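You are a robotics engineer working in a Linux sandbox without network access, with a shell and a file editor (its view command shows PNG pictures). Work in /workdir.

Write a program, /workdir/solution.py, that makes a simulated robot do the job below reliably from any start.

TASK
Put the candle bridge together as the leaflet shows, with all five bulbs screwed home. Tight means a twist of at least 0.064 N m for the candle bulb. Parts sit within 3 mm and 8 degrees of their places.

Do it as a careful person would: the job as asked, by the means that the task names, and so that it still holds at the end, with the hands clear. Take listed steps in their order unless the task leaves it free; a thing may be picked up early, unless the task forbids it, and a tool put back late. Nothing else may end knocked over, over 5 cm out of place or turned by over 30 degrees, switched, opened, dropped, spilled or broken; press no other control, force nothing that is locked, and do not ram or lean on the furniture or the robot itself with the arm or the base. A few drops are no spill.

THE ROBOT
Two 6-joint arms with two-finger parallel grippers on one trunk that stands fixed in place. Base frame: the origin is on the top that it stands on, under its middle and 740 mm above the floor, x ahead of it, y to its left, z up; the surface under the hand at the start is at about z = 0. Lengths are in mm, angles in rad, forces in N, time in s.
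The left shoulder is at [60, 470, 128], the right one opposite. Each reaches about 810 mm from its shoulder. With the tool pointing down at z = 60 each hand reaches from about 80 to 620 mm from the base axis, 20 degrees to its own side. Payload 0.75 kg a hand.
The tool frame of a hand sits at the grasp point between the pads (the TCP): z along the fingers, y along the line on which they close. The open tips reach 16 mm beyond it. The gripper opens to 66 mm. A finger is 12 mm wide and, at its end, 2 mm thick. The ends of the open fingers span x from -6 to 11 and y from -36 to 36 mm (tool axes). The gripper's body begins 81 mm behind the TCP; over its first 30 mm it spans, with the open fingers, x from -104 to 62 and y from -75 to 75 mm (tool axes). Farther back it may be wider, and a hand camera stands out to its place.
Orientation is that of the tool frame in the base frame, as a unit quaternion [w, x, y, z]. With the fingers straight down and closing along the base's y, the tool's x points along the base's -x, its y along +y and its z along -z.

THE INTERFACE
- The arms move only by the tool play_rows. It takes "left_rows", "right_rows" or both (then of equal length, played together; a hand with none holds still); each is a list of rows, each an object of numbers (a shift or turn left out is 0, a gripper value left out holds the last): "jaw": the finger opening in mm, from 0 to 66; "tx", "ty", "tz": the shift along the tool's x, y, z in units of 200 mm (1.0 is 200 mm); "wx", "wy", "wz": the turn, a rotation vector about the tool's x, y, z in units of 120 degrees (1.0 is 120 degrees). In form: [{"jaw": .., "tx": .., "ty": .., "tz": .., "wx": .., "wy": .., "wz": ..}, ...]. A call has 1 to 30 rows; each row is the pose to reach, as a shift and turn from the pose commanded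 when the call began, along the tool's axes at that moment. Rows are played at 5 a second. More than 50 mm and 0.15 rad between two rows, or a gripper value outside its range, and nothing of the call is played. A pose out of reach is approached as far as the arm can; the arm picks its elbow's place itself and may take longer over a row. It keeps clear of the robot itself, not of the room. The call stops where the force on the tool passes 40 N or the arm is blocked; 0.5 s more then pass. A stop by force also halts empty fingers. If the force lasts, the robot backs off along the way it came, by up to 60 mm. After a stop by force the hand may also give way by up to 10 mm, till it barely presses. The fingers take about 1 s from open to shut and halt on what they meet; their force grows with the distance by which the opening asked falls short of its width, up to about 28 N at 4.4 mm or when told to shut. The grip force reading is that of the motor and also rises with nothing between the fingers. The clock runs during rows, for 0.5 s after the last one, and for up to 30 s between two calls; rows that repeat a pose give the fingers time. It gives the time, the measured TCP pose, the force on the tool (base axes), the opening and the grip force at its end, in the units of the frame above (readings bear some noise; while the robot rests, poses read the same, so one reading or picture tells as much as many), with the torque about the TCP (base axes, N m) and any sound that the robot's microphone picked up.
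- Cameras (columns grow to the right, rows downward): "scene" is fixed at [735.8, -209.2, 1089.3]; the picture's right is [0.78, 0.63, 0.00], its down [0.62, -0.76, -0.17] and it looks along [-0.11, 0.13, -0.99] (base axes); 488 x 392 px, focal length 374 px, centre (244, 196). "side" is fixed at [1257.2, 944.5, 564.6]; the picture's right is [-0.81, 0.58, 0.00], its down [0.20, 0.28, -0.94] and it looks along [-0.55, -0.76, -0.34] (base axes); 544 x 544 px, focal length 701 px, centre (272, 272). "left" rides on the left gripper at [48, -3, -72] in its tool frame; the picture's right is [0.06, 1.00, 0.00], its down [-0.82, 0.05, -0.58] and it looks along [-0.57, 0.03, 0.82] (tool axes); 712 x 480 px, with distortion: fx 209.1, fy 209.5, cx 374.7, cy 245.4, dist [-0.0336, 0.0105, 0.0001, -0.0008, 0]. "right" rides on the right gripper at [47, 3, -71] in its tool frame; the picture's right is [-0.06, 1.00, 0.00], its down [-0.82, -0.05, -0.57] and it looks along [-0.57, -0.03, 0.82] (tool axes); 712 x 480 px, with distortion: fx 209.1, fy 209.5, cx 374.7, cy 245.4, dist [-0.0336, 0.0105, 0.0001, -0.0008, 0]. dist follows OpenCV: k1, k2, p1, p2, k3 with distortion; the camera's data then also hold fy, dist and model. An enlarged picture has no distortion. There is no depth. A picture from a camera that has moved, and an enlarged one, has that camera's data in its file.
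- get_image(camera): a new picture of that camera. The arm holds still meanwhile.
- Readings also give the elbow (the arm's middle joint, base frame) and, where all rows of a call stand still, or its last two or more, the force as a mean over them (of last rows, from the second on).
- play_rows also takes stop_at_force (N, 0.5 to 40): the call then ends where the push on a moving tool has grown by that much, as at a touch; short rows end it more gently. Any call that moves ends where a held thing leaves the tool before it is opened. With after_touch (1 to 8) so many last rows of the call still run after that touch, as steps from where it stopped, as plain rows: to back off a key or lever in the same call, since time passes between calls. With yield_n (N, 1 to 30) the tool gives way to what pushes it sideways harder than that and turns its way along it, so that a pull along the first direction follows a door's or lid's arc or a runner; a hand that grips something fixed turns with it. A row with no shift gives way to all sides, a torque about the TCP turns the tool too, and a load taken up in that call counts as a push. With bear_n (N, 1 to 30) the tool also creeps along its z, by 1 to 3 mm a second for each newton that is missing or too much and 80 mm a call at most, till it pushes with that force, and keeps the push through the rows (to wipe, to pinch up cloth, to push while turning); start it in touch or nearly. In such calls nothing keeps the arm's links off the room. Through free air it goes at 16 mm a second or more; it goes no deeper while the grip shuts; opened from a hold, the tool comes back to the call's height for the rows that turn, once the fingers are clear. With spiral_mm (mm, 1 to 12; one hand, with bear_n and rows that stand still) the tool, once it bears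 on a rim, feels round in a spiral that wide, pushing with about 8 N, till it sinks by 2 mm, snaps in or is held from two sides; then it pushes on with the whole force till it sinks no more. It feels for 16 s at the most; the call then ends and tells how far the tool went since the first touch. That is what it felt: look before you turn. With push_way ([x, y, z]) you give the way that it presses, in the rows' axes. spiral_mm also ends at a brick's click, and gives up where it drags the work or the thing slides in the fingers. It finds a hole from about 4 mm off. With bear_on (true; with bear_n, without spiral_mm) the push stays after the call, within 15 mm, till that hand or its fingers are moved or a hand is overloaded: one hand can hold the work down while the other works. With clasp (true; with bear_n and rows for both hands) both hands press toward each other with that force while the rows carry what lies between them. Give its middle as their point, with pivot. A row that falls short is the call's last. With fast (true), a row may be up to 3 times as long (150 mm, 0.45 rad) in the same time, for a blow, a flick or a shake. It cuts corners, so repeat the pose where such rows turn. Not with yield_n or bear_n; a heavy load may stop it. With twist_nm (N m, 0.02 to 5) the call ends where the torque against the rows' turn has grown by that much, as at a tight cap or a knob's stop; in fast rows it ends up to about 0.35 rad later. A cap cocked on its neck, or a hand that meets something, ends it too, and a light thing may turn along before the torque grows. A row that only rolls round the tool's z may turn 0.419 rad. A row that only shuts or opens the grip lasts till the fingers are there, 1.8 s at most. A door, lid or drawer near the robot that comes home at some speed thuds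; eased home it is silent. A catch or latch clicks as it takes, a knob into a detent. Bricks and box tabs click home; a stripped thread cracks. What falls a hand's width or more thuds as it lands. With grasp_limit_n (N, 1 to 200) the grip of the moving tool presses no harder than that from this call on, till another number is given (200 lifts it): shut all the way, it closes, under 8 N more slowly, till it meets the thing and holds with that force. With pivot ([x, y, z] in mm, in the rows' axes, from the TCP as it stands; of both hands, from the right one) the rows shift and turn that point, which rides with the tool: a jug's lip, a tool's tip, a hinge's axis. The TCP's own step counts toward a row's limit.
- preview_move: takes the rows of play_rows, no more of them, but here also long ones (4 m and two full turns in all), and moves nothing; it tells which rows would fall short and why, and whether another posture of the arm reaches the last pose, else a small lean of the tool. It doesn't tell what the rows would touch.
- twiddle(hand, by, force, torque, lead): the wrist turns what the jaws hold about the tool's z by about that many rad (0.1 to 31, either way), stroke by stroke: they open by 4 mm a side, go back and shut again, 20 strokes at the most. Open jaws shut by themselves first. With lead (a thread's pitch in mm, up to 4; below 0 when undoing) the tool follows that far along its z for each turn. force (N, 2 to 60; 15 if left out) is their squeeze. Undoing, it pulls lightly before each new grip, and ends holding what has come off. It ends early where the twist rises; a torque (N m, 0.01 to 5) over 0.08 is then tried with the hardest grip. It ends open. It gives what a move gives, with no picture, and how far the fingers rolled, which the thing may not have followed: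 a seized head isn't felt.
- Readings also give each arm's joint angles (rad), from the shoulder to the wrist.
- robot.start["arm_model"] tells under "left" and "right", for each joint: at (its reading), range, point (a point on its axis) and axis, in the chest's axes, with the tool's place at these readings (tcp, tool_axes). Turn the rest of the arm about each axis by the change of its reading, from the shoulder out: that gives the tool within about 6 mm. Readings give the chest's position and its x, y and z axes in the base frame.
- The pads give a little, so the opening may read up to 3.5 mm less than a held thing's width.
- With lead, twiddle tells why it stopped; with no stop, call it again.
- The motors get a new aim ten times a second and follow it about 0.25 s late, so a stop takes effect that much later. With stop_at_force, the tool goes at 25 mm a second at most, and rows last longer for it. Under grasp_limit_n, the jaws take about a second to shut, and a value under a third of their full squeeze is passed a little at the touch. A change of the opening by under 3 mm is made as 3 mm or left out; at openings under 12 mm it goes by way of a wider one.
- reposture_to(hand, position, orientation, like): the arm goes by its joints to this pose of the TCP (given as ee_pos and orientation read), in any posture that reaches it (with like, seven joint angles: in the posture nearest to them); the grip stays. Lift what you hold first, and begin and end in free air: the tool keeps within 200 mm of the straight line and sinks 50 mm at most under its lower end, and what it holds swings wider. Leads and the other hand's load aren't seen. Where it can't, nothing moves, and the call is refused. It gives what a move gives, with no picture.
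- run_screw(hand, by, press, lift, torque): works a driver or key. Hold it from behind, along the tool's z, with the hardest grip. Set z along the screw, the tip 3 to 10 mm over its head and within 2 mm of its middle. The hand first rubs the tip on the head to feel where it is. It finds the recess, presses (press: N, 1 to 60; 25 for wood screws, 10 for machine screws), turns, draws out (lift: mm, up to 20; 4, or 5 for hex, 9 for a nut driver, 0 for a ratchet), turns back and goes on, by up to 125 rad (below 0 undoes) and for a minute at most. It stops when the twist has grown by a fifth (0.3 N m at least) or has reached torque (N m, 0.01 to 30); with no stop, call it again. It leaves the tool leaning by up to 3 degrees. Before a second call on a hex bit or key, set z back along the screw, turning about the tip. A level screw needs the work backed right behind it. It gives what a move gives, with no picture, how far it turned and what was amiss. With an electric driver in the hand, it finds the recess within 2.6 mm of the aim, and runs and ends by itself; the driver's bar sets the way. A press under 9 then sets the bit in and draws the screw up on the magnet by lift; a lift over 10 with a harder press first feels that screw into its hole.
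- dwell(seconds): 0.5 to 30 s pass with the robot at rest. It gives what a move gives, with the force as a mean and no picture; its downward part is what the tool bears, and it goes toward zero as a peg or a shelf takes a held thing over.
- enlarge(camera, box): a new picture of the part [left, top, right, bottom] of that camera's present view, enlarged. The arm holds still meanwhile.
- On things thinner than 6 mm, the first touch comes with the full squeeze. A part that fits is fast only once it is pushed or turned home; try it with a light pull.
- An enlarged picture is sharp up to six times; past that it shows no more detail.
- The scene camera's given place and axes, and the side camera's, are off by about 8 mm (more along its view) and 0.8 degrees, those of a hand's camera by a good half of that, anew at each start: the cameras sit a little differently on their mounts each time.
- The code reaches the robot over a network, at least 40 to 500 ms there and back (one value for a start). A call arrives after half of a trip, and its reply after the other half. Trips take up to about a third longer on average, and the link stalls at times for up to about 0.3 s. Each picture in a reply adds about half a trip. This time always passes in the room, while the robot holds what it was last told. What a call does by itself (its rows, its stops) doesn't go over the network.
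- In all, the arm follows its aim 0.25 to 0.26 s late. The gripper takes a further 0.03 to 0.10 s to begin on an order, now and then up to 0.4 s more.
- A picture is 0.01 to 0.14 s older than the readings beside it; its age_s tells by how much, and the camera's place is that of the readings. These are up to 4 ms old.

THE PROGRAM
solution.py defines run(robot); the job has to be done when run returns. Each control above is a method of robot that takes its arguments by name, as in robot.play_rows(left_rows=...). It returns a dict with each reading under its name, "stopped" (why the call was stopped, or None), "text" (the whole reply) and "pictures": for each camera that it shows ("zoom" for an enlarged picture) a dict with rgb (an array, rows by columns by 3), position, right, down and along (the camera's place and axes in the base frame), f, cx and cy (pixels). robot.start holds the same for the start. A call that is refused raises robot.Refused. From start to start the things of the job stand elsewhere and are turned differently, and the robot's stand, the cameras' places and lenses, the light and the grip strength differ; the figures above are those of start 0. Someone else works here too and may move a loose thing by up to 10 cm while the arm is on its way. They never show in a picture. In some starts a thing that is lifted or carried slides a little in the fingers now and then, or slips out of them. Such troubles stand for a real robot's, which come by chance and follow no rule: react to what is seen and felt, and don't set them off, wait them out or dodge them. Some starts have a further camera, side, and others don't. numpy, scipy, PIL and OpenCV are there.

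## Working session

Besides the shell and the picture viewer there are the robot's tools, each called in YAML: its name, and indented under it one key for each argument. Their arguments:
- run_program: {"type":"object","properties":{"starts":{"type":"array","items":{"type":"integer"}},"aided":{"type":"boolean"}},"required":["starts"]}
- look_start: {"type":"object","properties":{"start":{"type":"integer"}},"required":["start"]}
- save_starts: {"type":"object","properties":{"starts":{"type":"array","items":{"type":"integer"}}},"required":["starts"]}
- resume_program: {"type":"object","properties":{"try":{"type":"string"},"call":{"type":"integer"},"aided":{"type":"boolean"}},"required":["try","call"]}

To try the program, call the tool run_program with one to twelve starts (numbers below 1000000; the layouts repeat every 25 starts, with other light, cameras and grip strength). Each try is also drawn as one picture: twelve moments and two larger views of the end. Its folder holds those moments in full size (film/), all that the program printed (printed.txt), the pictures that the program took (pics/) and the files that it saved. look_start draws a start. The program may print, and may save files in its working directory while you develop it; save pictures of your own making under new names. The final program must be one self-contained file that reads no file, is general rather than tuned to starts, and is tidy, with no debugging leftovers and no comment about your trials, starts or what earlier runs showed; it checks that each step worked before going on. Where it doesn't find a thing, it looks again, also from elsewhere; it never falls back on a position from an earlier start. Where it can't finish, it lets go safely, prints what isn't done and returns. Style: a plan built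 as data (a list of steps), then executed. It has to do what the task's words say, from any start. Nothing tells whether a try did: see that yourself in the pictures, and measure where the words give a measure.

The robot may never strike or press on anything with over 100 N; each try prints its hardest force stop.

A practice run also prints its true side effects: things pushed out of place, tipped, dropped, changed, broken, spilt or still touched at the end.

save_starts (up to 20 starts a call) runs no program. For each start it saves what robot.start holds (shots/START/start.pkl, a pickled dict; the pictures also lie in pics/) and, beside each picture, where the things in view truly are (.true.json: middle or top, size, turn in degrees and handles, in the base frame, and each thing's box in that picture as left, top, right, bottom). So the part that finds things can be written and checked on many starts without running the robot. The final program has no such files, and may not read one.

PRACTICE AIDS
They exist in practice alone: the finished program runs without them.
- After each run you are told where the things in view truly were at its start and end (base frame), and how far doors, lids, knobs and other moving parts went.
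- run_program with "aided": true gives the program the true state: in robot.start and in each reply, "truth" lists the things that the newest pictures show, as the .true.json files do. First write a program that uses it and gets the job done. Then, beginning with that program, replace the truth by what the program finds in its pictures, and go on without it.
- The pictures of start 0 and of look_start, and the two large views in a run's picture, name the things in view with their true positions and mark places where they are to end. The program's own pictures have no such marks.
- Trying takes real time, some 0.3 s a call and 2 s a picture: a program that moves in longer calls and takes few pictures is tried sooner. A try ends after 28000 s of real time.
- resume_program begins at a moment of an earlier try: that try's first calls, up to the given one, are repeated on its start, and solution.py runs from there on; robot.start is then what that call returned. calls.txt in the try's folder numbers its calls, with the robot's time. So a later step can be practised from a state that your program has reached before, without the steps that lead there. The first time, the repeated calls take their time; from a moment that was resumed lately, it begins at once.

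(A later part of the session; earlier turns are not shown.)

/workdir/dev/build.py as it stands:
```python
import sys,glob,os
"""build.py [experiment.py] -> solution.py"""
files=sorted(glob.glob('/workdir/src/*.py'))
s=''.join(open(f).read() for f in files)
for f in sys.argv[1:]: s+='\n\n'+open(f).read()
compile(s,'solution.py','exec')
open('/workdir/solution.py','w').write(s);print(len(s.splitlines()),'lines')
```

```bash
cd /workdir/dev; python3 build.py; cp ../solution.py ../solution_v6_plain.py; grep -l spiral *.py ../src_v*/* ../runs/*/calls.txt 2>/dev/null | head; echo; ls ../runs | tr '\n' ' '; echo; cat L; W=220 ./L 034_start205 1085 1160
```

```text
2519 lines

003_start4 004_start0 005_start0 006_start0 007_start0 007_start6 007_start8 008_start0 009_start0 010_start0 011_start0 012_start0 013_start0 014_start0 015_start0 015_start1 015_start10 015_start11 015_start2 015_start3 015_start4 015_start5 015_start6 015_start7 015_start8 015_start9 016_start12 016_start13 016_start14 016_start15 016_start16 016_start17 016_start18 016_start19 016_start20 016_start21 016_start22 016_start23 017_start0 018_start0 018_start3 019_start0 020_start0 021_start0 022_start0 023_start0 024_start0 024_start1 024_start3 025_start0 025_start3 026_start0 027_start0 028_start0 029_start0 029_start3 029_start5 030_start1 030_start2 030_start4 030_start5 030_start6 030_start7 031_start0 031_start10 031_start11 031_start2 031_start4 031_start5 031_start6 031_start7 031_start8 031_start9 032_start101 032_start103 032_start112 032_start113 032_start114 032_start115 032_start116 032_start117 032_start118 032_start119 032_start121 032_start123 033_start116 033_start121 033_start220 033_start222 034_start200 034_start201 034_start202 034_start204 034_start205 034_start206 034_start207 034_start208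 034_start209 034_start210 034_start211 034_start224 
#!/bin/bash
# L run from to
awk -v a=${2:-0} -v b=${3:-99999} '$1+0>=a && $1+0<=b' /workdir/runs/$1/log.txt | grep -v "^ *[0-9]* *[0-9]*      [a-z]" | sed 's/  */ /g' | cut -c1-${W:-220}
1085 1872 check_grip bulb True n99/0.71 n99/0.71 [-0. -0.9 -0.4] 1.3
1085 1872 INSERT bulb bridge[-20 82] h16/23 jaw32 q [-0.8 0.4 1.4 0. 1. 0. ]
1087 1877 check_grip bulb True n58/0.71 n59/0.70 [-0.2 0.2 0.1] 0.5
1087 1877 bridge n676 f0.76 l0.60 [-0.8 -0.2 -0.6] [-0.1 -0.4 -0. ]
1089 1880 check_grip bulb True n69/0.77 n68/0.77 [ 0.5 -0.3 -0.4] 0.6
1089 1880 bridge n832 f0.81 l0.68 [-0.9 0.3 -0.1] [ 0. -0.1 -0. ]
1097 1890 ease 10.6/0.5/2/2 10.2/0.9/3/1 6.1/1.2/1/2 4.7/1.3/0/1 2.9/1.3/1/1 -0.0/0.1/0/1 -0.0/0.2/-1/0 miss [-0.1 0.2 -0. ] F [0.3, 0.0, -1.5]
1098 1890 check_grip bulb True n57/0.77 n58/0.78 [ 0.1 -0.1 -0.2] 1.0
1098 1890 let go, foot off rest [-1.7 1. -0.9] F [0.3, 0.0, -1.5]
1098 1890 before opening Tq [-0.05, -0.1, -0.01] F [0.3, 0.0, -1.5]
1099 1892 grip 32 32.9 Tq [-0.08, 0.02, -0.01] F [-0.2, 0.6, -0.9]
1101 1893 bridge n753 f0.80 l0.63 [-1.3 0.7 -0.3] [-0.2 -0.3 -0.1]
1101 1893 check_seats tree n18 f0.64 l0.60 [-0. 0.5 -1. ] 0.5
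1101 1893 check_seats tree n0 f0.00 l0.00 [0. 0. 0.] 0.0
1101 1893 check_seats tree n0 f0.00 l0.00 [0. 0. 0.] 0.0
1101 1893 check_seats tree n44 f0.71 l0.58 [-0.1 0. 0.2] 0.3
1101 1893 check_seats cup n0 f0.00 l0.00 [0. 0. 0.] 0.0
1101 1893 check_seats cup n68 f0.67 l0.33 [ 1. -0.5 1. ] 0.8
1101 1893 check_seats cup n60 f0.52 l0.49 [ 0.6 -0.1 -0.5] 3.1
1101 1893 check_seats cup n32 f0.50 l0.41 [ 0.8 -0.3 0.5] 1.6
1101 1893 check_seats cup n17 f0.60 l0.59 [ 0.7 -0.1 0.5] 0.5
1101 1893 check_seats sleeve n0 f0.00 l0.00 [0. 0. 0.] 0.0
1101 1893 check_seats sleeve n66 f0.72 l0.50 [ 0.1 -1. 1.8] 0.3
1101 1893 check_seats sleeve n26 f0.81 l0.70 [ 0.3 -0.8 0.9] 1.1
1101 1893 check_seats sleeve n11 f0.77 l0.69 [ 0.4 0.2 -0.4] 0.4
1101 1893 check_seats sleeve n0 f0.00 l0.00 [0. 0. 0.] 0.0
1101 1893 check_seats bulb n0 f0.00 l0.00 [0. 0. 0.] 0.0
1101 1893 check_seats bulb n0 f0.00 l0.00 [0. 0. 0.] 0.0
1101 1893 check_seats bulb n0 f0.00 l0.00 [0. 0. 0.] 0.0
1101 1893 check_seats bulb n70 f0.84 l0.78 [-0. -0. 0.7] 0.2
1101 1893 seats True []
1101 1893 SCREW bridge[-20 82]
1101 1893 stroke left h18/0 from -239 arc 328
1104 1905 bridge n415 f0.83 l0.60 [ 1.3 1.4 -0.5] [0.3 1. 0.1]
1104 1905 bulb_depth bulb n53 f0.74 l0.58 [-1.9 -1. 1.7] 0.8
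1104 1905 depth 2.48 [438.7 91.4 132.3]
1106 1908 settle [-0.3 0.2 -0.3] calls 2
1107 1908 bridge n438 f0.83 l0.40 [ 2.4 -1. -0.2] [ 0.3 1. -0.1]
1107 1908 bulb_depth bulb n90 f0.35 l0.06 [-0.7 -0.4 0.3] 3.2
1107 1908 PRINT Trouble while trying to screw bulb 4 home: a bulb is not seen in its socket
1107 1908 SCREW bridge[-20 82]
1107 1908 INSPECT bulb
1110 1917 bridge n671 f0.77 l0.56 [ 0.7 -1.9 -0.4] [-0.1 0. -0. ]
1110 1917 check_seats tree n20 f0.71 l0.63 [-0.1 0.6 -1.1] 0.7
1110 1917 check_seats tree n0 f0.00 l0.00 [0. 0. 0.] 0.0
1110 1917 check_seats tree n0 f0.00 l0.00 [0. 0. 0.] 0.0
1110 1917 check_seats tree n32 f0.71 l0.59 [-0.2 0.2 -0.3] 0.4
1110 1917 check_seats cup n43 f0.78 l0.73 [ 1.5 -0.3 1.1] 2.2
1110 1917 check_seats cup n44 f0.67 l0.52 [ 0.8 -0.5 1.1] 1.3
1110 1917 check_seats cup n38 f0.59 l0.54 [ 0.2 0.2 -0.8] 0.7
1110 1917 check_seats cup n28 f0.56 l0.51 [ 0.3 0.4 -0.7] 0.4
1110 1917 check_seats cup n21 f0.60 l0.55 [ 0.2 -0.1 0.3] 0.3
1110 1917 check_seats sleeve n44 f0.79 l0.67 [ 0.8 -0. 0.9] 0.3
1110 1917 check_seats sleeve n37 f0.65 l0.36 [ 0.1 -1.2 1.3] 0.5
1110 1917 check_seats sleeve n37 f0.79 l0.74 [-0.1 -1.1 1.7] 0.4
1110 1917 check_seats sleeve n13 f0.79 l0.75 [-0. -0.4 0.5] 0.6
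1110 1917 check_seats sleeve n11 f0.72 l0.66 [-0.1 -0.2 0.3] 0.2
1110 1917 check_seats bulb n0 f0.00 l0.00 [0. 0. 0.] 0.0
1110 1917 check_seats bulb n0 f0.00 l0.00 [0. 0. 0.] 0.0
1110 1917 check_seats bulb n12 f0.83 l0.82 [-0.3 -0. -0.5] 0.7
1110 1917 check_seats bulb n34 f0.82 l0.74 [-0.8 0.3 -0.5] 0.6
1110 1917 seats True []
1110 1917 SCREW bridge[-20 82]
1110 1917 stroke left h18/0 from -239 arc 328
1113 1927 bridge n421 f0.83 l0.49 [ 1.5 1.7 -0.5] [0.2 0.9 0. ]
1113 1927 bulb_depth bulb n54 f0.68 l0.55 [-1.6 -0.8 -1.3] 0.9
1113 1927 depth 3.74 [438.6 91.7 132.3]
1115 1931 settle [-1.4 -0.1 0.5] calls 2
1116 1931 bridge n429 f0.83 l0.43 [ 1.7 -0.7 0.3] [ 0.1 0.7 -0.1]
1116 1931 bulb_depth bulb n87 f0.39 l0.06 [-0.8 -0.4 -0.2] 2.9
1116 1931 depth 3.89 [438.2 91.6 133.1]
1120 1935 settle [0.8 0.2 0.7] calls 4
1121 1936 grip 0 16.3 Tq [0.02, 0.13, -0.07] F [6.7, -8.8, 4.2]
1123 1948 before opening Tq [-0.03, -0.06, 0.08] F [-5.1, 3.4, -0.6]
1124 1949 grip 32 32.4 Tq [-0.02, 0.04, -0.05] F [0.8, -0.6, -0.2]
1124 1949 turned 5.72 of 5.72 False off [-1.1 -1.5 3.4]
1127 1962 settle [-0.3 -0.5 0.9] calls 1
1128 1962 bridge n430 f0.84 l0.43 [ 1.9 -1.4 0.4] [ 0.1 0.9 -0.1]
1128 1962 bulb_depth bulb n88 f0.35 l0.10 [-0.6 -0.4 -0.8] 3.2
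1128 1962 PRINT Trouble while trying to screw bulb 4 home: a bulb is not seen in its socket
1128 1962 SCREW bridge[-20 82]
1128 1962 INSPECT bulb
1131 1971 bridge n679 f0.77 l0.56 [ 0.6 -2.1 -0.3] [-0.1 0.1 -0. ]
1131 1971 check_seats tree n20 f0.67 l0.59 [-0.1 0.4 -0.9] 0.5
1131 1971 check_seats tree n0 f0.00 l0.00 [0. 0. 0.] 0.0
1131 1971 check_seats tree n0 f0.00 l0.00 [0. 0. 0.] 0.0
1131 1971 check_seats tree n32 f0.70 l0.60 [-0.1 0.2 -0.1] 0.4
1131 1971 check_seats cup n44 f0.78 l0.75 [ 1.6 -0.3 0.9] 2.1
1131 1971 check_seats cup n42 f0.69 l0.54 [ 0.8 -0.3 1.1] 1.3
1131 1971 check_seats cup n40 f0.57 l0.53 [ 0.1 0.3 -0.8] 1.0
1131 1971 check_seats cup n28 f0.55 l0.52 [ 0.3 0.4 -0.7] 0.3
1131 1971 check_seats cup n21 f0.59 l0.53 [ 0.3 -0.2 0.6] 0.1
1131 1971 check_seats sleeve n43 f0.80 l0.69 [ 0.7 -0. 0.7] 0.3
1131 1971 check_seats sleeve n38 f0.69 l0.35 [ 0.4 -1.6 1.8] 1.4
1131 1971 check_seats sleeve n34 f0.80 l0.76 [-0.2 -1.1 1.6] 0.2
1131 1971 check_seats sleeve n12 f0.79 l0.74 [-0.1 -0.4 0.5] 0.5
1131 1971 check_seats sleeve n11 f0.75 l0.69 [-0.2 -0.1 -0. ] 0.2
1131 1971 check_seats bulb n0 f0.00 l0.00 [0. 0. 0.] 0.0
1131 1971 check_seats bulb n0 f0.00 l0.00 [0. 0. 0.] 0.0
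1131 1971 check_seats bulb n10 f0.80 l0.74 [-0.4 0. -0.5] 0.7
1131 1971 check_seats bulb n31 f0.80 l0.71 [-0.9 0.3 -0.7] 0.8
1131 1971 seats True []
1131 1971 SCREW bridge[-20 82]
1131 1971 stroke left h18/0 from -239 arc 328
1134 1981 bridge n418 f0.83 l0.49 [ 1.9 1.8 -0.4] [0.2 1.1 0. ]
1134 1981 bulb_depth bulb n53 f0.47 l0.38 [-1.2 -0.9 -2.3] 1.1
1134 1981 depth 6.22 [438.7 91.8 132.4]
1136 1985 settle [-1.1 -0.1 1.3] calls 2
1137 1985 bridge n435 f0.85 l0.57 [ 2.2 -0.8 0.5] [-0. 1. -0.1]
1137 1985 bulb_depth bulb n85 f0.37 l0.09 [-0.6 -0.5 1.1] 2.8
1137 1985 depth 5.04 [438.6 91.4 133.3]
1138 1986 settle [-0.1 -0.2 0.5] calls 1
1139 1988 grip 0 16.3 Tq [0.02, 0.06, -0.01] F [-0.3, 0.5, 2.5]
1141 2003 before opening Tq [0.09, 0.17, 0.1] F [7.7, -9.7, 5.0]
1142 2006 grip 32 32.4 Tq [-0.03, 0.03, -0.06] F [1.8, -1.2, 0.6]
1142 2006 turned 5.72 of 5.72 False off [-1.2 -1.4 3.1]
1145 2018 settle [-0.6 0.7 -1.5] calls 1
1146 2018 bridge n439 f0.84 l0.41 [ 2.6 -0.8 0.5] [ 0. 1.1 -0.1]
1146 2018 bulb_depth bulb n87 f0.35 l0.09 [-0.7 -0.5 -1.6] 2.0
1146 2018 PRINT Trouble while trying to screw bulb 4 home: a bulb is not seen in its socket
1146 2018 SCREW bridge[-20 82]
1146 2018 INSPECT bulb
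1149 2028 bridge n676 f0.77 l0.58 [ 0.7 -1.8 -0.7] [-0.1 -0. -0. ]
1149 2028 check_seats tree n21 f0.70 l0.65 [-0.1 0.6 -1.1] 0.6
1149 2028 check_seats tree n0 f0.00 l0.00 [0. 0. 0.] 0.0
1149 2028 check_seats tree n0 f0.00 l0.00 [0. 0. 0.] 0.0
1149 2028 check_seats tree n33 f0.70 l0.66 [-0.4 -0.1 -0.2] 1.0
1149 2028 check_seats cup n44 f0.79 l0.76 [ 1.7 -0.5 1.4] 2.2
1149 2028 check_seats cup n44 f0.68 l0.55 [ 0.9 -0.5 1.3] 1.5
1149 2028 check_seats cup n41 f0.57 l0.51 [ 0.1 0.1 -0.8] 1.4
1149 2028 check_seats cup n28 f0.58 l0.55 [ 0.3 0.3 -0.6] 0.4
1149 2028 check_seats cup n20 f0.61 l0.55 [0.3 0.1 0.1] 0.3
1149 2028 check_seats sleeve n41 f0.78 l0.66 [ 0.8 -0.1 0.8] 0.3
1149 2028 check_seats sleeve n39 f0.70 l0.36 [ 0.4 -1.5 1.9] 1.4
1149 2028 check_seats sleeve n35 f0.81 l0.74 [-0.1 -1.1 1.6] 0.3
1149 2028 check_seats sleeve n12 f0.79 l0.75 [-0.1 -0.3 0.5] 0.5
1149 2028 check_seats sleeve n11 f0.76 l0.70 [ 0. -0.2 0.5] 0.4
1149 2028 check_seats bulb n0 f0.00 l0.00 [0. 0. 0.] 0.0
1149 2028 check_seats bulb n0 f0.00 l0.00 [0. 0. 0.] 0.0
1149 2028 check_seats bulb n9 f0.81 l0.77 [-0.1 0. -0.2] 0.4
1149 2028 check_seats bulb n31 f0.78 l0.67 [-0.7 0.2 -0.6] 1.0
1149 2028 seats True []
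1149 2028 SCREW bridge[-20 82]
1149 2028 stroke left h18/0 from -239 arc 328
1152 2038 bridge n422 f0.84 l0.60 [2.3 1.7 0.2] [ 0.1 1.3 -0. ]
1152 2038 bulb_depth bulb n50 f0.42 l0.30 [-0.9 -1. -4.2] 0.5
1152 2038 depth 9.20 [439.4 91.8 133. ]
1154 2041 settle [-1.7 -0.5 2.4] calls 2
1155 2041 bridge n441 f0.85 l0.61 [ 2. -0.6 0.9] [-0.1 0.9 -0.1]
1155 2041 bulb_depth bulb n83 f0.41 l0.09 [-0.7 -0.4 1.5] 3.5
1155 2041 depth 7.63 [438.4 91.4 133.7]
1155 2041 settle [-0. 0.3 0.3] calls 0
1156 2043 grip 0 16.3 Tq [-0.14, -0.04, -0.05] F [-8.1, 6.7, -4.5]
1158 2056 before opening Tq [0.18, 0.13, 0.07] F [6.9, -8.6, 4.8]
1159 2057 grip 32 32.4 Tq [0.01, 0.09, 0.0] F [7.6, -7.1, 2.4]
1159 2057 turned 5.72 of 5.72 False off [-0.8 0.4 0.4]
```

```bash
cd /workdir/dev; W=200 ./L 034_start205 1159 1260 | grep -v check_seats | head -70; cat show.py | head -40; python3 show.py 034_start205 1107 1116 1146 1152 s=1 c=2
```

```text
1159 2057 grip 32 32.4 Tq [0.01, 0.09, 0.0] F [7.6, -7.1, 2.4]
1159 2057 turned 5.72 of 5.72 False off [-0.8 0.4 0.4]
1163 2071 settle [ 0.3 -0.8 -0.7] calls 2
1164 2071 bridge n437 f0.85 l0.59 [ 2.6 -0.4 1.3] [-0.1 1.1 -0.1]
1164 2071 bulb_depth bulb n83 f0.40 l0.12 [-0.9 -0.6 -1.3] 3.1
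1164 2071 depth 8.84 [439. 91.6 134.1]
1168 2075 settle [ 0.1 -0.5 -0.9] calls 4
1169 2076 grip 0 16.3 Tq [-0.04, -0.05, -0.01] F [-8.5, 7.0, -0.3]
1170 2082 REPLY stopped in row 14 (left hand): the torque grew by the amount asked; the commanded pose is now the measured one []
1170 2082 before opening Tq [-0.01, 0.01, -0.15] F [1.0, -0.8, 0.9]
1171 2083 grip 32 32.4 Tq [-0.05, 0.03, -0.05] F [1.1, -0.8, 0.5]
1171 2083 turned 1.46 of 5.72 True off [-2.8 -1.2 1.8]
1174 2089 settle [ 0. 0.5 -0.6] calls 2
1175 2089 bridge n444 f0.85 l0.60 [ 2.7 -0.5 1. ] [-0.2 1.1 -0.1]
1175 2089 bulb_depth bulb n84 f0.37 l0.04 [-0.6 -0.6 -0.1] 2.4
1175 2089 depth 8.93 [439.2 91.6 133.8]
1176 2090 settle [-0.5 0. -0.5] calls 1
1177 2092 grip 0 16.6 Tq [-0.09, 0.03, -0.02] F [-6.6, 8.3, 0.1]
1178 2093 REPLY stopped in row 3 (left hand): the torque grew by the amount asked; the commanded pose is now the measured one []
1178 2093 before opening Tq [-0.1, 0.04, -0.19] F [1.1, -0.5, 0.5]
1179 2094 grip 32 31.7 Tq [-0.05, 0.02, -0.04] F [1.1, -1.2, 0.3]
1179 2094 turned 0.09 of 5.60 True off [-2.3 -1.1 0.9]
1181 2097 settle [-0.8 0.2 1. ] calls 1
1182 2097 bridge n447 f0.85 l0.66 [ 2.5 -0.4 1.1] [-0.2 1.1 -0.1]
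1182 2097 bulb_depth bulb n84 f0.37 l0.04 [-0.9 -0.6 0. ] 3.3
1182 2097 depth 8.86 [439. 91.7 133.9]
1184 2099 bridge n282 f0.85 l0.70 [ 1.5 -0.4 0.1] [-0.1 0.4 0. ]
1184 2099 seats True []
1184 2099 TAKE left bulb [621.3 252.5 28. ] tilt0 h23/35 jaw32 > bridge[-20 165] 3.0 cpu118
1187 2111 update [('bulb', [620, 252, 28], 0, 0.66)]
1187 2111 pinpoint bulb n41 f0.75 l0.38 [-0. 1.3 0.2] 1.4 [620.2 253.6 28.2] tilt1
1189 2113 pinpoint bulb n104 f0.85 l0.79 [-0.2 -1. -1.2] 1.4 [620. 252.6 27. ] tilt2
1195 2121 ease 14.3/0.6/0/5 11.0/1.0/2/0 5.5/1.1/1/1 0.3/0.4/1/1 -0.5/0.6/1/1 miss [ 0.4 0.5 -0.5] F [1.9, -0.6, 1.0]
1196 2122 grip 0 16.8 Tq [-0.04, 0.01, 0.09] F [-6.3, 1.5, 1.0]
1198 2124 check_grip bulb True n95/0.76 n96/0.77 [ 0.2 -0.2 -0.9] 3.8
1198 2124 INSERT bulb bridge[-20 165] h23/31 jaw32 q [-0.7 0.1 1.8 0. 0.7 0.1]
1200 2128 check_grip bulb True n57/0.74 n58/0.75 [ 0.7 -0.6 -0.7] 0.6
1200 2128 bridge n658 f0.76 l0.58 [ 1.7 -1.8 0.1] [-0.1 0.2 -0.1]
1202 2131 check_grip bulb True n64/0.75 n64/0.75 [ 0.3 -0.2 -0.2] 0.9
1202 2131 bridge n769 f0.80 l0.63 [-0.5 0.2 0.2] [-0. -0. -0.]
1212 2143 ease 12.1/0.8/2/1 10.9/0.3/2/0 9.0/0.4/1/0 7.5/0.5/1/1 4.3/0.5/1/1 3.8/0.4/2/1 1.8/0.6/1/1 0.1/0.3/7/1 0.2/0.3/2/0 miss [-0.1 0.3 0.2] F [-0.3, 0.5, 2.1]
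1213 2143 check_grip bulb True n58/0.73 n57/0.74 [-0.1 0. 0. ] 0.7
1213 2143 let go, foot off rest [-1. 0.7 0.1] F [-0.3, 0.5, 2.1]
1213 2143 before opening Tq [-0.11, -0.04, -0.04] F [-0.3, 0.5, 2.1]
1214 2145 grip 32 32.6 Tq [0.08, 0.11, 0.03] F [2.6, -3.1, 1.0]
1216 2147 bridge n712 f0.79 l0.58 [-0.1 0.4 -0.1] [-0. -0. -0.]
1216 2147 seats True []
1216 2147 SCREW bridge[-20 165]
1216 2147 stroke left h18/0 from -232 arc 328
1219 2156 bridge n297 f0.82 l0.46 [-0.1 2.7 -1.5] [-0.5 0.1 0. ]
1219 2156 bulb_depth bulb n55 f0.79 l0.65 [-0.6 -1.1 -0.3] 0.5
1219 2156 depth 4.46 [439.9 175.2 107.3]
1221 2159 settle [ 0.7 0.7 -3.9] calls 2
1222 2159 bridge n280 f0.76 l0.46 [-0.3 -0.2 -1.4] [ 0.1 0. -0.1]
1222 2159 bulb_depth bulb n95 f0.81 l0.74 [-0.1 -0. 0.2] 1.3
1222 2159 depth 4.21 [439.4 174.1 107.4]
1226 2163 settle [-0.4 -0.1 1.5] calls 4
1227 2164 grip 0 16.6 Tq [0.07, 0.03, -0.07] F [-1.4, 0.7, 2.5]
1229 2179 before opening Tq [0.0, 0.19, 0.07] F [4.8, -5.3, 3.2]
1230 2180 grip 32 32.4 Tq [0.04, 0.03, 0.07] F [3.5, -4.1, 1.4]
1230 2180 turned 5.72 of 5.72 False off [ 0.1 -0.2 4.4]
1232 2192 settle [-0.2 -0.8 0.7] calls 0
1233 2192 bridge n276 f0.76 l0.36 [-0.4 -0.5 -1.5] [ 0.3 -0.1 -0.1]
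1233 2192 bulb_depth bulb n88 f0.82 l0.72 [ 0.1 0.2 -1.3] 1.0
1233 2192 depth 5.54 [439.2 173.8 107.3]
1233 2192 settle [-0.2 0.4 0.5] calls 0
1234 2194 grip 0 16.3 Tq [0.09, 0.03, -0.04] F [5.7, -4.3, -0.1]
1236 2211 before opening Tq [-0.08, -0.03, 0.06] F [1.7, -2.5, -0.8]
1237 2212 grip 32 32.4 Tq [-0.03, 0.08, 0.08] F [5.4, -5.6, 0.2]
1237 2212 turned 5.72 of 5.72 False off [-0.2 -0.4 0.1]
"""show.py run n1 n2 ... [cols] : overlays of logged fits"""
from lib import *
run=sys.argv[1];ns=[int(x) for x in sys.argv[2:] if x.isdigit()];opts=[x for x in sys.argv[2:] if not x.isdigit()]
V=pickle.load(open('../runs/%s/views.pkl'%run,'rb'));ims=[]
scale=float(next((o[2:] for o in opts if o.startswith('s=')),1));cols=int(next((o[2:] for o in opts if o.startswith('c=')),2))
P=picmap(run)
for n in ns:
    p=loadpic(P[n])
    recs=[v for v in V if v['n']==n];groups=[];view=view_of(p,recs[0]['T'] if recs else None);screens=[]
    for v in recs:
        if v['tag']=='bridge': groups=[g for g in groups if g[1]!=(0,255,255)]+[(placed(BRIDGE,v['pose']),(0,255,255))];screens=fingers(v['tool'],v['opening'])
        elif v['tag']=='update': groups+=[([(SHAPES[k],T)],(0,0,255)) for k,T in v['parts']]
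        else: groups.append(([(SHAPES[v['kind']],v['pose'])],(255,0,255)))
    ims.append(draw(view,[] if 'raw' in opts else groups,scale,screens,'%d %s'%(n,' '.join(sorted({v['tag'] for v in recs}))),7))
sheet(ims,cols)
```

View /workdir/m.png

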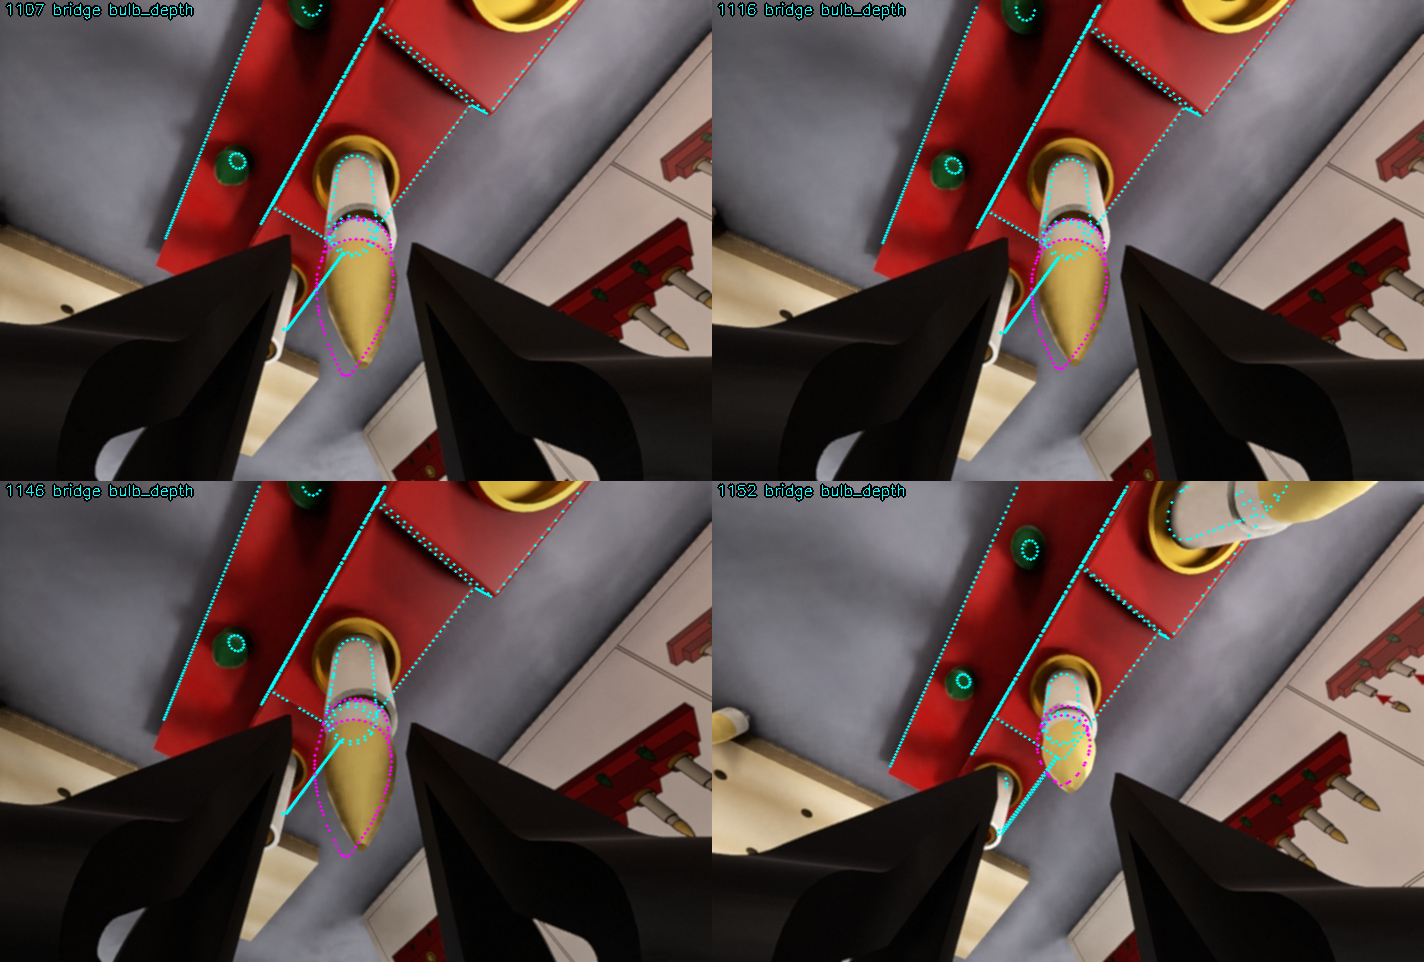

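```bash
cd /workdir/dev; cat lib.py; cat t1.py; cat t2.py; sed -n 1,200p ../src/c_vision.py
```

```text
import glob,os,pickle,json,sys,time
os.environ['OPENBLAS_NUM_THREADS']='1'
exec(compile(''.join(open(f).read() for f in sorted(glob.glob('/workdir/src/*.py'))),'/workdir/dev/all_src.py','exec'))
open('/workdir/dev/all_src.py','w').write(''.join(open(f).read() for f in sorted(glob.glob('/workdir/src/*.py'))))
np.set_printoptions(precision=2,suppress=True,linewidth=170)
from PIL import Image
def loadpic(f):
    j=json.load(open(f[:-4]+'.json'));j['rgb']=np.array(Image.open(f).convert('RGB'));return j
def draw(view,groups,scale=1,screens=(),text='',spacing=5):
    im=cv2.resize(np.clip(view.rgb,0,255).astype(np.uint8),None,fx=scale,fy=scale,interpolation=cv2.INTER_CUBIC if scale>=1 else cv2.INTER_AREA)
    for solids,col in groups:
        o=Outline(view,solids,screens,spacing/scale)
        for u in o.uv: cv2.circle(im,tuple(np.round(((u+.5)*scale-.5)*16).astype(int)),14,col,-1,cv2.LINE_AA,4)
    cv2.putText(im,text,(4,14),0,.5,(0,0,0),3);cv2.putText(im,text,(4,14),0,.5,(0,255,255),1)
    return im
def sheet(ims,cols,out='/workdir/m.png'):
    H=max(i.shape[0] for i in ims);W=max(i.shape[1] for i in ims);m=np.zeros((H*((len(ims)+cols-1)//cols),W*cols,3),np.uint8)
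    for k,i in enumerate(ims): m[k//cols*H:k//cols*H+i.shape[0],k%cols*W:k%cols*W+i.shape[1]]=i
    Image.fromarray(m).save(out)
def readpose(r,h):
    q=r[h+'_orientation'];return pose(Rotation.from_quat([q[1],q[2],q[3],q[0]]).as_matrix(),r[h+'_ee_pos'])

def picmap(run):
    calls=[int(l.split()[0]) for l in open('/workdir/runs/%s/calls.txt'%run) if l.strip() and l.split()[-1] in('enlarge','get_image')]
    files=sorted((f for f in glob.glob('/workdir/runs/%s/pics/*.png'%run) if not os.path.basename(f).startswith('000_')),key=lambda f:int(os.path.basename(f).split('_')[0]))
    return dict(zip(calls[-len(files):] if len(calls)>len(files) else calls,files))
"""dataset of views with the tree's peg in its hole"""
from lib import *
import re
D=[]
for d in sorted(glob.glob('../runs/03[34]_start*')):
    run=d.split('/')[-1];P=picmap(run);V=pickle.load(open(d+'/views.pkl','rb'));cur=None
    for l in open(d+'/log.txt'):
        w=l.split()
        if len(w)<3: continue
        if w[2]=='TAKE': side=w[3]
        if w[2]=='INSERT':
            m=re.search(r'INSERT tree bridge\[ *31 +(-?\d+)\] (\S+)',l);cur=m and (int(m.group(1)),m.group(2));ns=[]
        elif cur and w[2]=='check_grip': ns.append(int(w[0]))
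        elif cur and w[2]=='let':
            n=ns[-1];v=[v for v in V if v['n']==n and v['tag']=='check_grip'][-1];b=[x for x in V if x['n']<n and x['tag']=='bridge'][-1]
            v0=[x for x in V if x['n']==b['n'] and x['tag']=='check_grip']
            view=View(loadpic(P[n])['rgb'],v['f'],v['middle'],v['T'],v['balance'])
            hole=np.array([31.,cur[0],BASE_TOP]);B=b['pose'];scr=fingers(v['tool'],v['opening'])+[(SHAPES['tree'],v['pose'])]
            for search in (True,False):
                f=fit_edges(view,placed(BRIDGE,B),apply(B,hole),spread_of((1.5,1.5,1),(.004,.004,.006)),scr,search);B=f.moved(B)
            D.append(dict(run=run,n=n,side=side,grip=cur[1],hole=hole,B=B,v=v,pic=P[n],found=f.found,B0=b['pose'],before=(P[b['n']],v0[-1]) if v0 else None));cur=None
pickle.dump(D,open('t1.pkl','wb'))
for e in D:
    v=e['v'];m=apply(e['B'],e['hole']);R=rot_z(np.arctan2(*(m-v['T'][:3,3])[1::-1]));T=v['pose']
    ax=R.T@T[:3,2];err=R.T@(T[:3,3]-m);err0=R.T@(T[:3,3]-apply(e['B0'],e['hole']))
    print(e['run'][9:],e['n'],e['side'][0],e['grip'],'view%d'%(angle_between(v['T'][:3,3]-m,UP)/DEG),'foot',err,err0[0].round(1),'lean',np.degrees(ax[:2]).round(1),'f%.2f'%e['found'])
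from lib import *
D=pickle.load(open('t1.pkl','rb'))
def variant(dz=0,bores=True,r=4.2):
    return [s for s in BRIDGE if not isinstance(s[0],Bore)]+[(Bore(r),pose(p=p+dz*UP)) for p in TREE_HOLES if bores]
VAR={'now':variant(),'nobore':variant(bores=False),'dz.4':variant(.4),'dz.8':variant(.8)}
rows=[]
for e in D:
    pic,v=e['before'];view=View(loadpic(pic)['rgb'],v['f'],v['middle'],v['T'],v['balance'])
    scr=fingers(v['tool'],v['opening'])+[(SHAPES['tree'],v['pose'])];foot=e['v']['pose'][:3,3];o=[]
    m=apply(e['B0'],e['hole']);R=rot_z(np.arctan2(*(m-view.eye)[1::-1]));ang=angle_between(view.eye-m,UP)/DEG
    for name,S in VAR.items():
        B=e['B0']
        for search in (False,False,False):
            f=fit_edges(view,placed(S,B),apply(B,e['hole']),spread_of((3,3,2),(.004,.004,.006)),scr,search);B=f.moved(B)
        d=R.T@(apply(B,e['hole'])-foot);o.append(d[0])
        if name=='nobore':
            b=(Bore(4.2),B@pose(p=e['hole']));sp=np.kron(np.eye(2),R)@spread_of((3,1,0),0)
            f=fit_edges(view,[b],b[1][:3,3],sp,scr,True);hd=(R.T@f.twist[:3])[0];dz=(apply(B,e['hole'])-m)[2]
    rows.append([ang,*o,hd,dz]);
rows=np.array(rows);rows=rows[np.argsort(rows[:,0])];np.save('t2.npy',rows)
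print('angle',*VAR,'hole-vs-rest dz')
for lo,hi in((0,30),(30,45),(45,55),(55,62),(62,68),(68,90)):
    k=(rows[:,0]>lo)&(rows[:,0]<=hi);print(lo,hi,k.sum(),'mean',rows[k,1:].mean(0),'sd',rows[k,1:].std(0))
print(rows[-8:])

# ---------------------------------------------------------------- pictures and edge fitting

def ramp(x, low, high):
    return np.clip((x - low) / (high - low), 0, 1)


def paint_likeness(rgb):
    """For white-balanced colours: how well each one suits each paint, from 0 to 1."""
    r, g, b = (rgb[..., k] + 6 for k in range(3))
    light, warm, yellow = (r + g + b) / 3, g / r, b / g
    red = ramp(warm, 0.72, 0.45) * ramp(yellow, 0.55, 0.8)
    return np.stack([
        red,
        ramp(b / r, 0.62, 0.4) * ramp(yellow, 0.9, 0.65) * ramp(warm, 0.25, 0.4),
        ramp(g / np.maximum(r, b), 1.1, 1.35),
        ramp(b / r, 0.65, 0.8) * ramp(warm, 1.25, 1.1) * ramp(light, 40, 80),
        ramp(yellow, 0.92, 0.78) * ramp(warm, 0.6, 0.72) * ramp(light, 40, 70),
        ramp(b / r, 0.9, 0.78) * ramp(warm, 0.45, 0.55),
        ramp(light, 70, 35),
        np.full(r.shape, 0.7, np.float32)], -1)


def directed_edges(rgb):
    """Edge strength from 0 to 1 for eight directions of the normal."""
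    tone = np.sqrt(rgb + 8)
    gx, gy = (cv2.Sobel(tone, -1, *d, scale=1 / 8) for d in ((1, 0), (0, 1)))
    xx, xy, yy = (gx * gx).sum(-1), (gx * gy).sum(-1), (gy * gy).sum(-1)
    total = xx + yy + 1e-6
    around = cv2.blur(np.sqrt(total), (7, 7))
    ridge = np.maximum(np.sqrt(total) - 0.6 * around, 0)
    strength = ridge / (ridge + 0.3 + 0.5 * around)
    edges = np.empty((8,) + total.shape, np.float32)
    for k in range(8):
        c, s = float(np.cos(k * np.pi / 8)), float(np.sin(k * np.pi / 8))
        edges[k] = strength * np.square(np.square((c * c * xx + 2 * c * s * xy + s * s * yy) / total))
    return edges


def direction_bins(normal):
    return np.round(np.arctan2(normal[..., 1], normal[..., 0]) * 8 / np.pi).astype(int) % 8


class View:
    """A picture without distortion, with the pose of its camera (x right, y down, z along)."""

    def __init__(self, pixels, f, middle, T, balance=(1, 1, 1)):
        self.pixels, self.f, self.middle, self.T = pixels, f, np.asarray(middle, float), T
        self.height, self.width = pixels.shape[:2]
        self.balance, self.blurs, self.maps = np.float32(balance), {}, {}

    @property
    def rgb(self):
        clipped = ramp(self.pixels.min(-1, keepdims=True).astype(np.float32), 235, 255)
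        return self.pixels * (self.balance + (1 - self.balance) * clipped)

    def part(self, low, high, shrink=1.0):
        """The part of the view between two corners, shrunk."""
        size = np.array([self.width, self.height])
        low = np.clip(low, 0, size - 16 * shrink).astype(int)
        high = np.clip(high, low + 16 * shrink, size).astype(int)
        pixels = self.pixels[low[1]:high[1], low[0]:high[0]]
        if shrink > 1:
            pixels = cv2.resize(pixels, None, fx=1 / shrink, fy=1 / shrink, interpolation=cv2.INTER_AREA)
        return View(pixels, self.f / shrink, (self.middle - low + 0.5) / shrink - 0.5, self.T, self.balance)

    def around(self, X, radius, finest=0.0):
        """The part of the view that shows a ball about a point, with pixels no finer than so many mm."""
        scale = self.f / max(apply(inverse(self.T), X)[2], 30)
        uv, reach = self.project(X), radius * scale * 1.15 + 8
        return self.part(uv - reach, uv + reach, max(1.0, scale * finest))

    def shrunk(self, shrink):
        return self.part(np.zeros(2), np.array([self.width, self.height]), shrink)

    @property
    def eye(self):
        return self.T[:3, 3]

    def project(self, X):
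        local = apply(inverse(self.T), X)
        return local[..., :2] / np.maximum(local[..., 2:], 1e-3) * self.f + self.middle

    def rays(self, uv):
        xy = (np.asarray(uv, float) - self.middle) / self.f
        return np.concatenate([xy, np.ones(xy.shape[:-1] + (1,))], -1) @ self.T[:3, :3].T

    def on_level(self, uv, z):
        rays = self.rays(uv)
        return self.eye + rays * ((z - self.eye[2]) / rays[..., 2:])

    def contains(self, uv, margin=3):
        return (uv >= margin).all(-1) & (uv[..., 0] < self.width - margin) & (uv[..., 1] < self.height - margin)

    def slopes(self, X):
        """How the picture of each point moves as the point does: N x 2 x 3."""
        local = apply(inverse(self.T), X)
        J = np.zeros((len(X), 2, 3))
        J[:, 0, 0] = J[:, 1, 1] = 1
        J[:, :, 2] = -local[:, :2] / local[:, 2:]
        return J * (self.f / local[:, 2])[:, None, None] @ self.T[:3, :3].T

    def blurred(self, sigma):
        if sigma not in self.blurs:
            self.blurs[sigma] = cv2.GaussianBlur(self.rgb, (0, 0), sigma)
        return self.blurs[sigma]

    def edge_maps(self, shrink):
        """Edge strength in eight directions, and paint likeness, on a picture shrunk by a whole number."""
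        if shrink not in self.maps:
            h, w = self.height // shrink, self.width // shrink
            small = cv2.resize(self.rgb[:h * shrink, :w * shrink], (w, h), interpolation=cv2.INTER_AREA)
            small = cv2.GaussianBlur(small, (0, 0), 0.6)
            self.maps[shrink] = directed_edges(small), paint_likeness(small)
        return self.maps[shrink]


def camera_pose(picture):
    u, _, vt = np.linalg.svd(np.c_[picture['right'], picture['down'], picture['along']])
    return pose(u @ vt, picture['position'])


def view_of(picture, T=None, balance=(1, 1, 1)):
    middle = np.array([picture['cx'], picture['cy']]) - 0.5
    return View(picture['rgb'], picture['f'], middle, camera_pose(picture) if T is None else T, balance)


def grey_balance(view, screens=()):
    """Factors that make the table top, the commonest greyish thing in the workplace, plain grey."""
    X = np.mgrid[200:660:5, -550:550:5, 0:1].reshape(3, -1).T + 0.5
    uv = view.project(X[~hidden(screens, view.eye, X)])
    u, v = uv[view.contains(uv)].astype(int).T
    rgb = view.pixels[v, u] + 1.0
    light = rgb.mean(1)
    tint = rgb / light[:, None]
    centre = np.ones(3)
    for reach in (0.2, 0.1, 0.05):
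        near = (np.abs(tint - centre).max(1) < reach) & (light > 60) & (rgb.max(1) < 250)
        if near.sum() > 50:
            centre = np.median(tint[near], axis=0)
    return np.float32(1 / centre)


def distinct(uv, ahead, spacing):
    """Which points of some curves to keep so that none counts twice where the curves run together in a picture."""
    bins = direction_bins(ahead - uv)
    place = (uv @ (1, 1j)) * np.exp(-1j * bins * np.pi / 8)
    return np.unique(bins + 8 * (place.real // (0.8 * spacing) + 1000 * (place.imag // 3)), return_index=True)[1]


class Outline:
    """The edges of some solids that a view shows, as points with normals in the picture."""

    def __init__(self, view, solids, screens=(), spacing=6.0):
        rows = [np.zeros((0, 12))]
        for k, (shape, T) in enumerate(solids):
            eye = apply(inverse(T), view.eye)
            distance = max(dist(eye, shape.centre) - shape.radius / 2, 60)
            uv = view.project(apply(T, shape.centre))
            if distance > 2 * shape.radius and not view.contains(uv, -3 * view.f * shape.radius / distance):
                continue
            edge = shape.outline(eye, spacing * distance / view.f)
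            number = 27 * k + isinstance(shape, Block) * (edge[:, 6:9] + 1) @ (9, 3, 1)
            edge = np.c_[apply(T, edge[:, :3]), edge[:, 3:], number, np.full(len(edge), shape.SLACK)]
            edge[:, 3:6], edge[:, 6:9] = edge[:, 3:6] @ T[:3, :3].T, edge[:, 6:9] @ T[:3, :3].T
            edge = edge[view.contains(view.project(edge[:, :3]), 5)]
            if isinstance(shape, Lathe):
                ahead = edge[:, :3] + unit(edge[:, 3:6])
                edge = edge[distinct(view.project(edge[:, :3]), view.project(ahead), spacing)]
            others = [s for j, s in enumerate(solids) if j != k]
            rows.append(edge[~hidden(others + list(screens), view.eye, edge[:, :3])])
        rows = np.vstack(rows)
        self.view, self.X, self.paint = view, rows[:, :3], rows[:, 9].astype(int)
        self.number, self.slack = rows[:, 10:].T
        self.uv, self.slopes = view.project(self.X), view.slopes(self.X)
        along = unit(np.einsum('nij,nj->ni', self.slopes, rows[:, 3:6]))
        normal = np.c_[-along[:, 1], along[:, 0]]
        outward = np.einsum('ni,nij,nj->n', normal, self.slopes, rows[:, 6:9])
        self.normal = normal * np.where(outward < 0, -1, 1)[:, None]

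    def motion(self, about):
        """How each point moves in the picture with a twist of the solids about a point: N x 2 x 6."""
        return np.concatenate([self.slopes, np.cross((self.X - about)[:, None], self.slopes)], 2)

    def leeway(self):
        """How far each point moves across its edge in the picture as each edge takes up its slack: N x edges."""
        pixels = self.slack * self.view.f / np.linalg.norm(self.X - self.view.eye, axis=1)
        return pixels[:, None] * (self.number[:, None] == np.unique(self.number))

    def scores(self, shifts, shrink):
        """How well the outline lies on edges, for each of some guesses (guesses x N x 2 shifts in pixels)."""
        edges, paints = self.view.edge_maps(shrink)
        h, w = edges.shape[1:]
        uv = (self.uv + shifts + 0.5) / shrink
        bins = direction_bins(self.normal)
        inner = uv - 1.5 * self.normal
        u, v = np.clip(uv[..., 0], 0, w - 1).astype(int), np.clip(uv[..., 1], 0, h - 1).astype(int)
        iu, iv = np.clip(inner[..., 0], 0, w - 1).astype(int), np.clip(inner[..., 1], 0, h - 1).astype(int)
        return (edges[bins, v, u] * (0.25 + 0.75 * paints[iv, iu, self.paint])).mean(-1)
```

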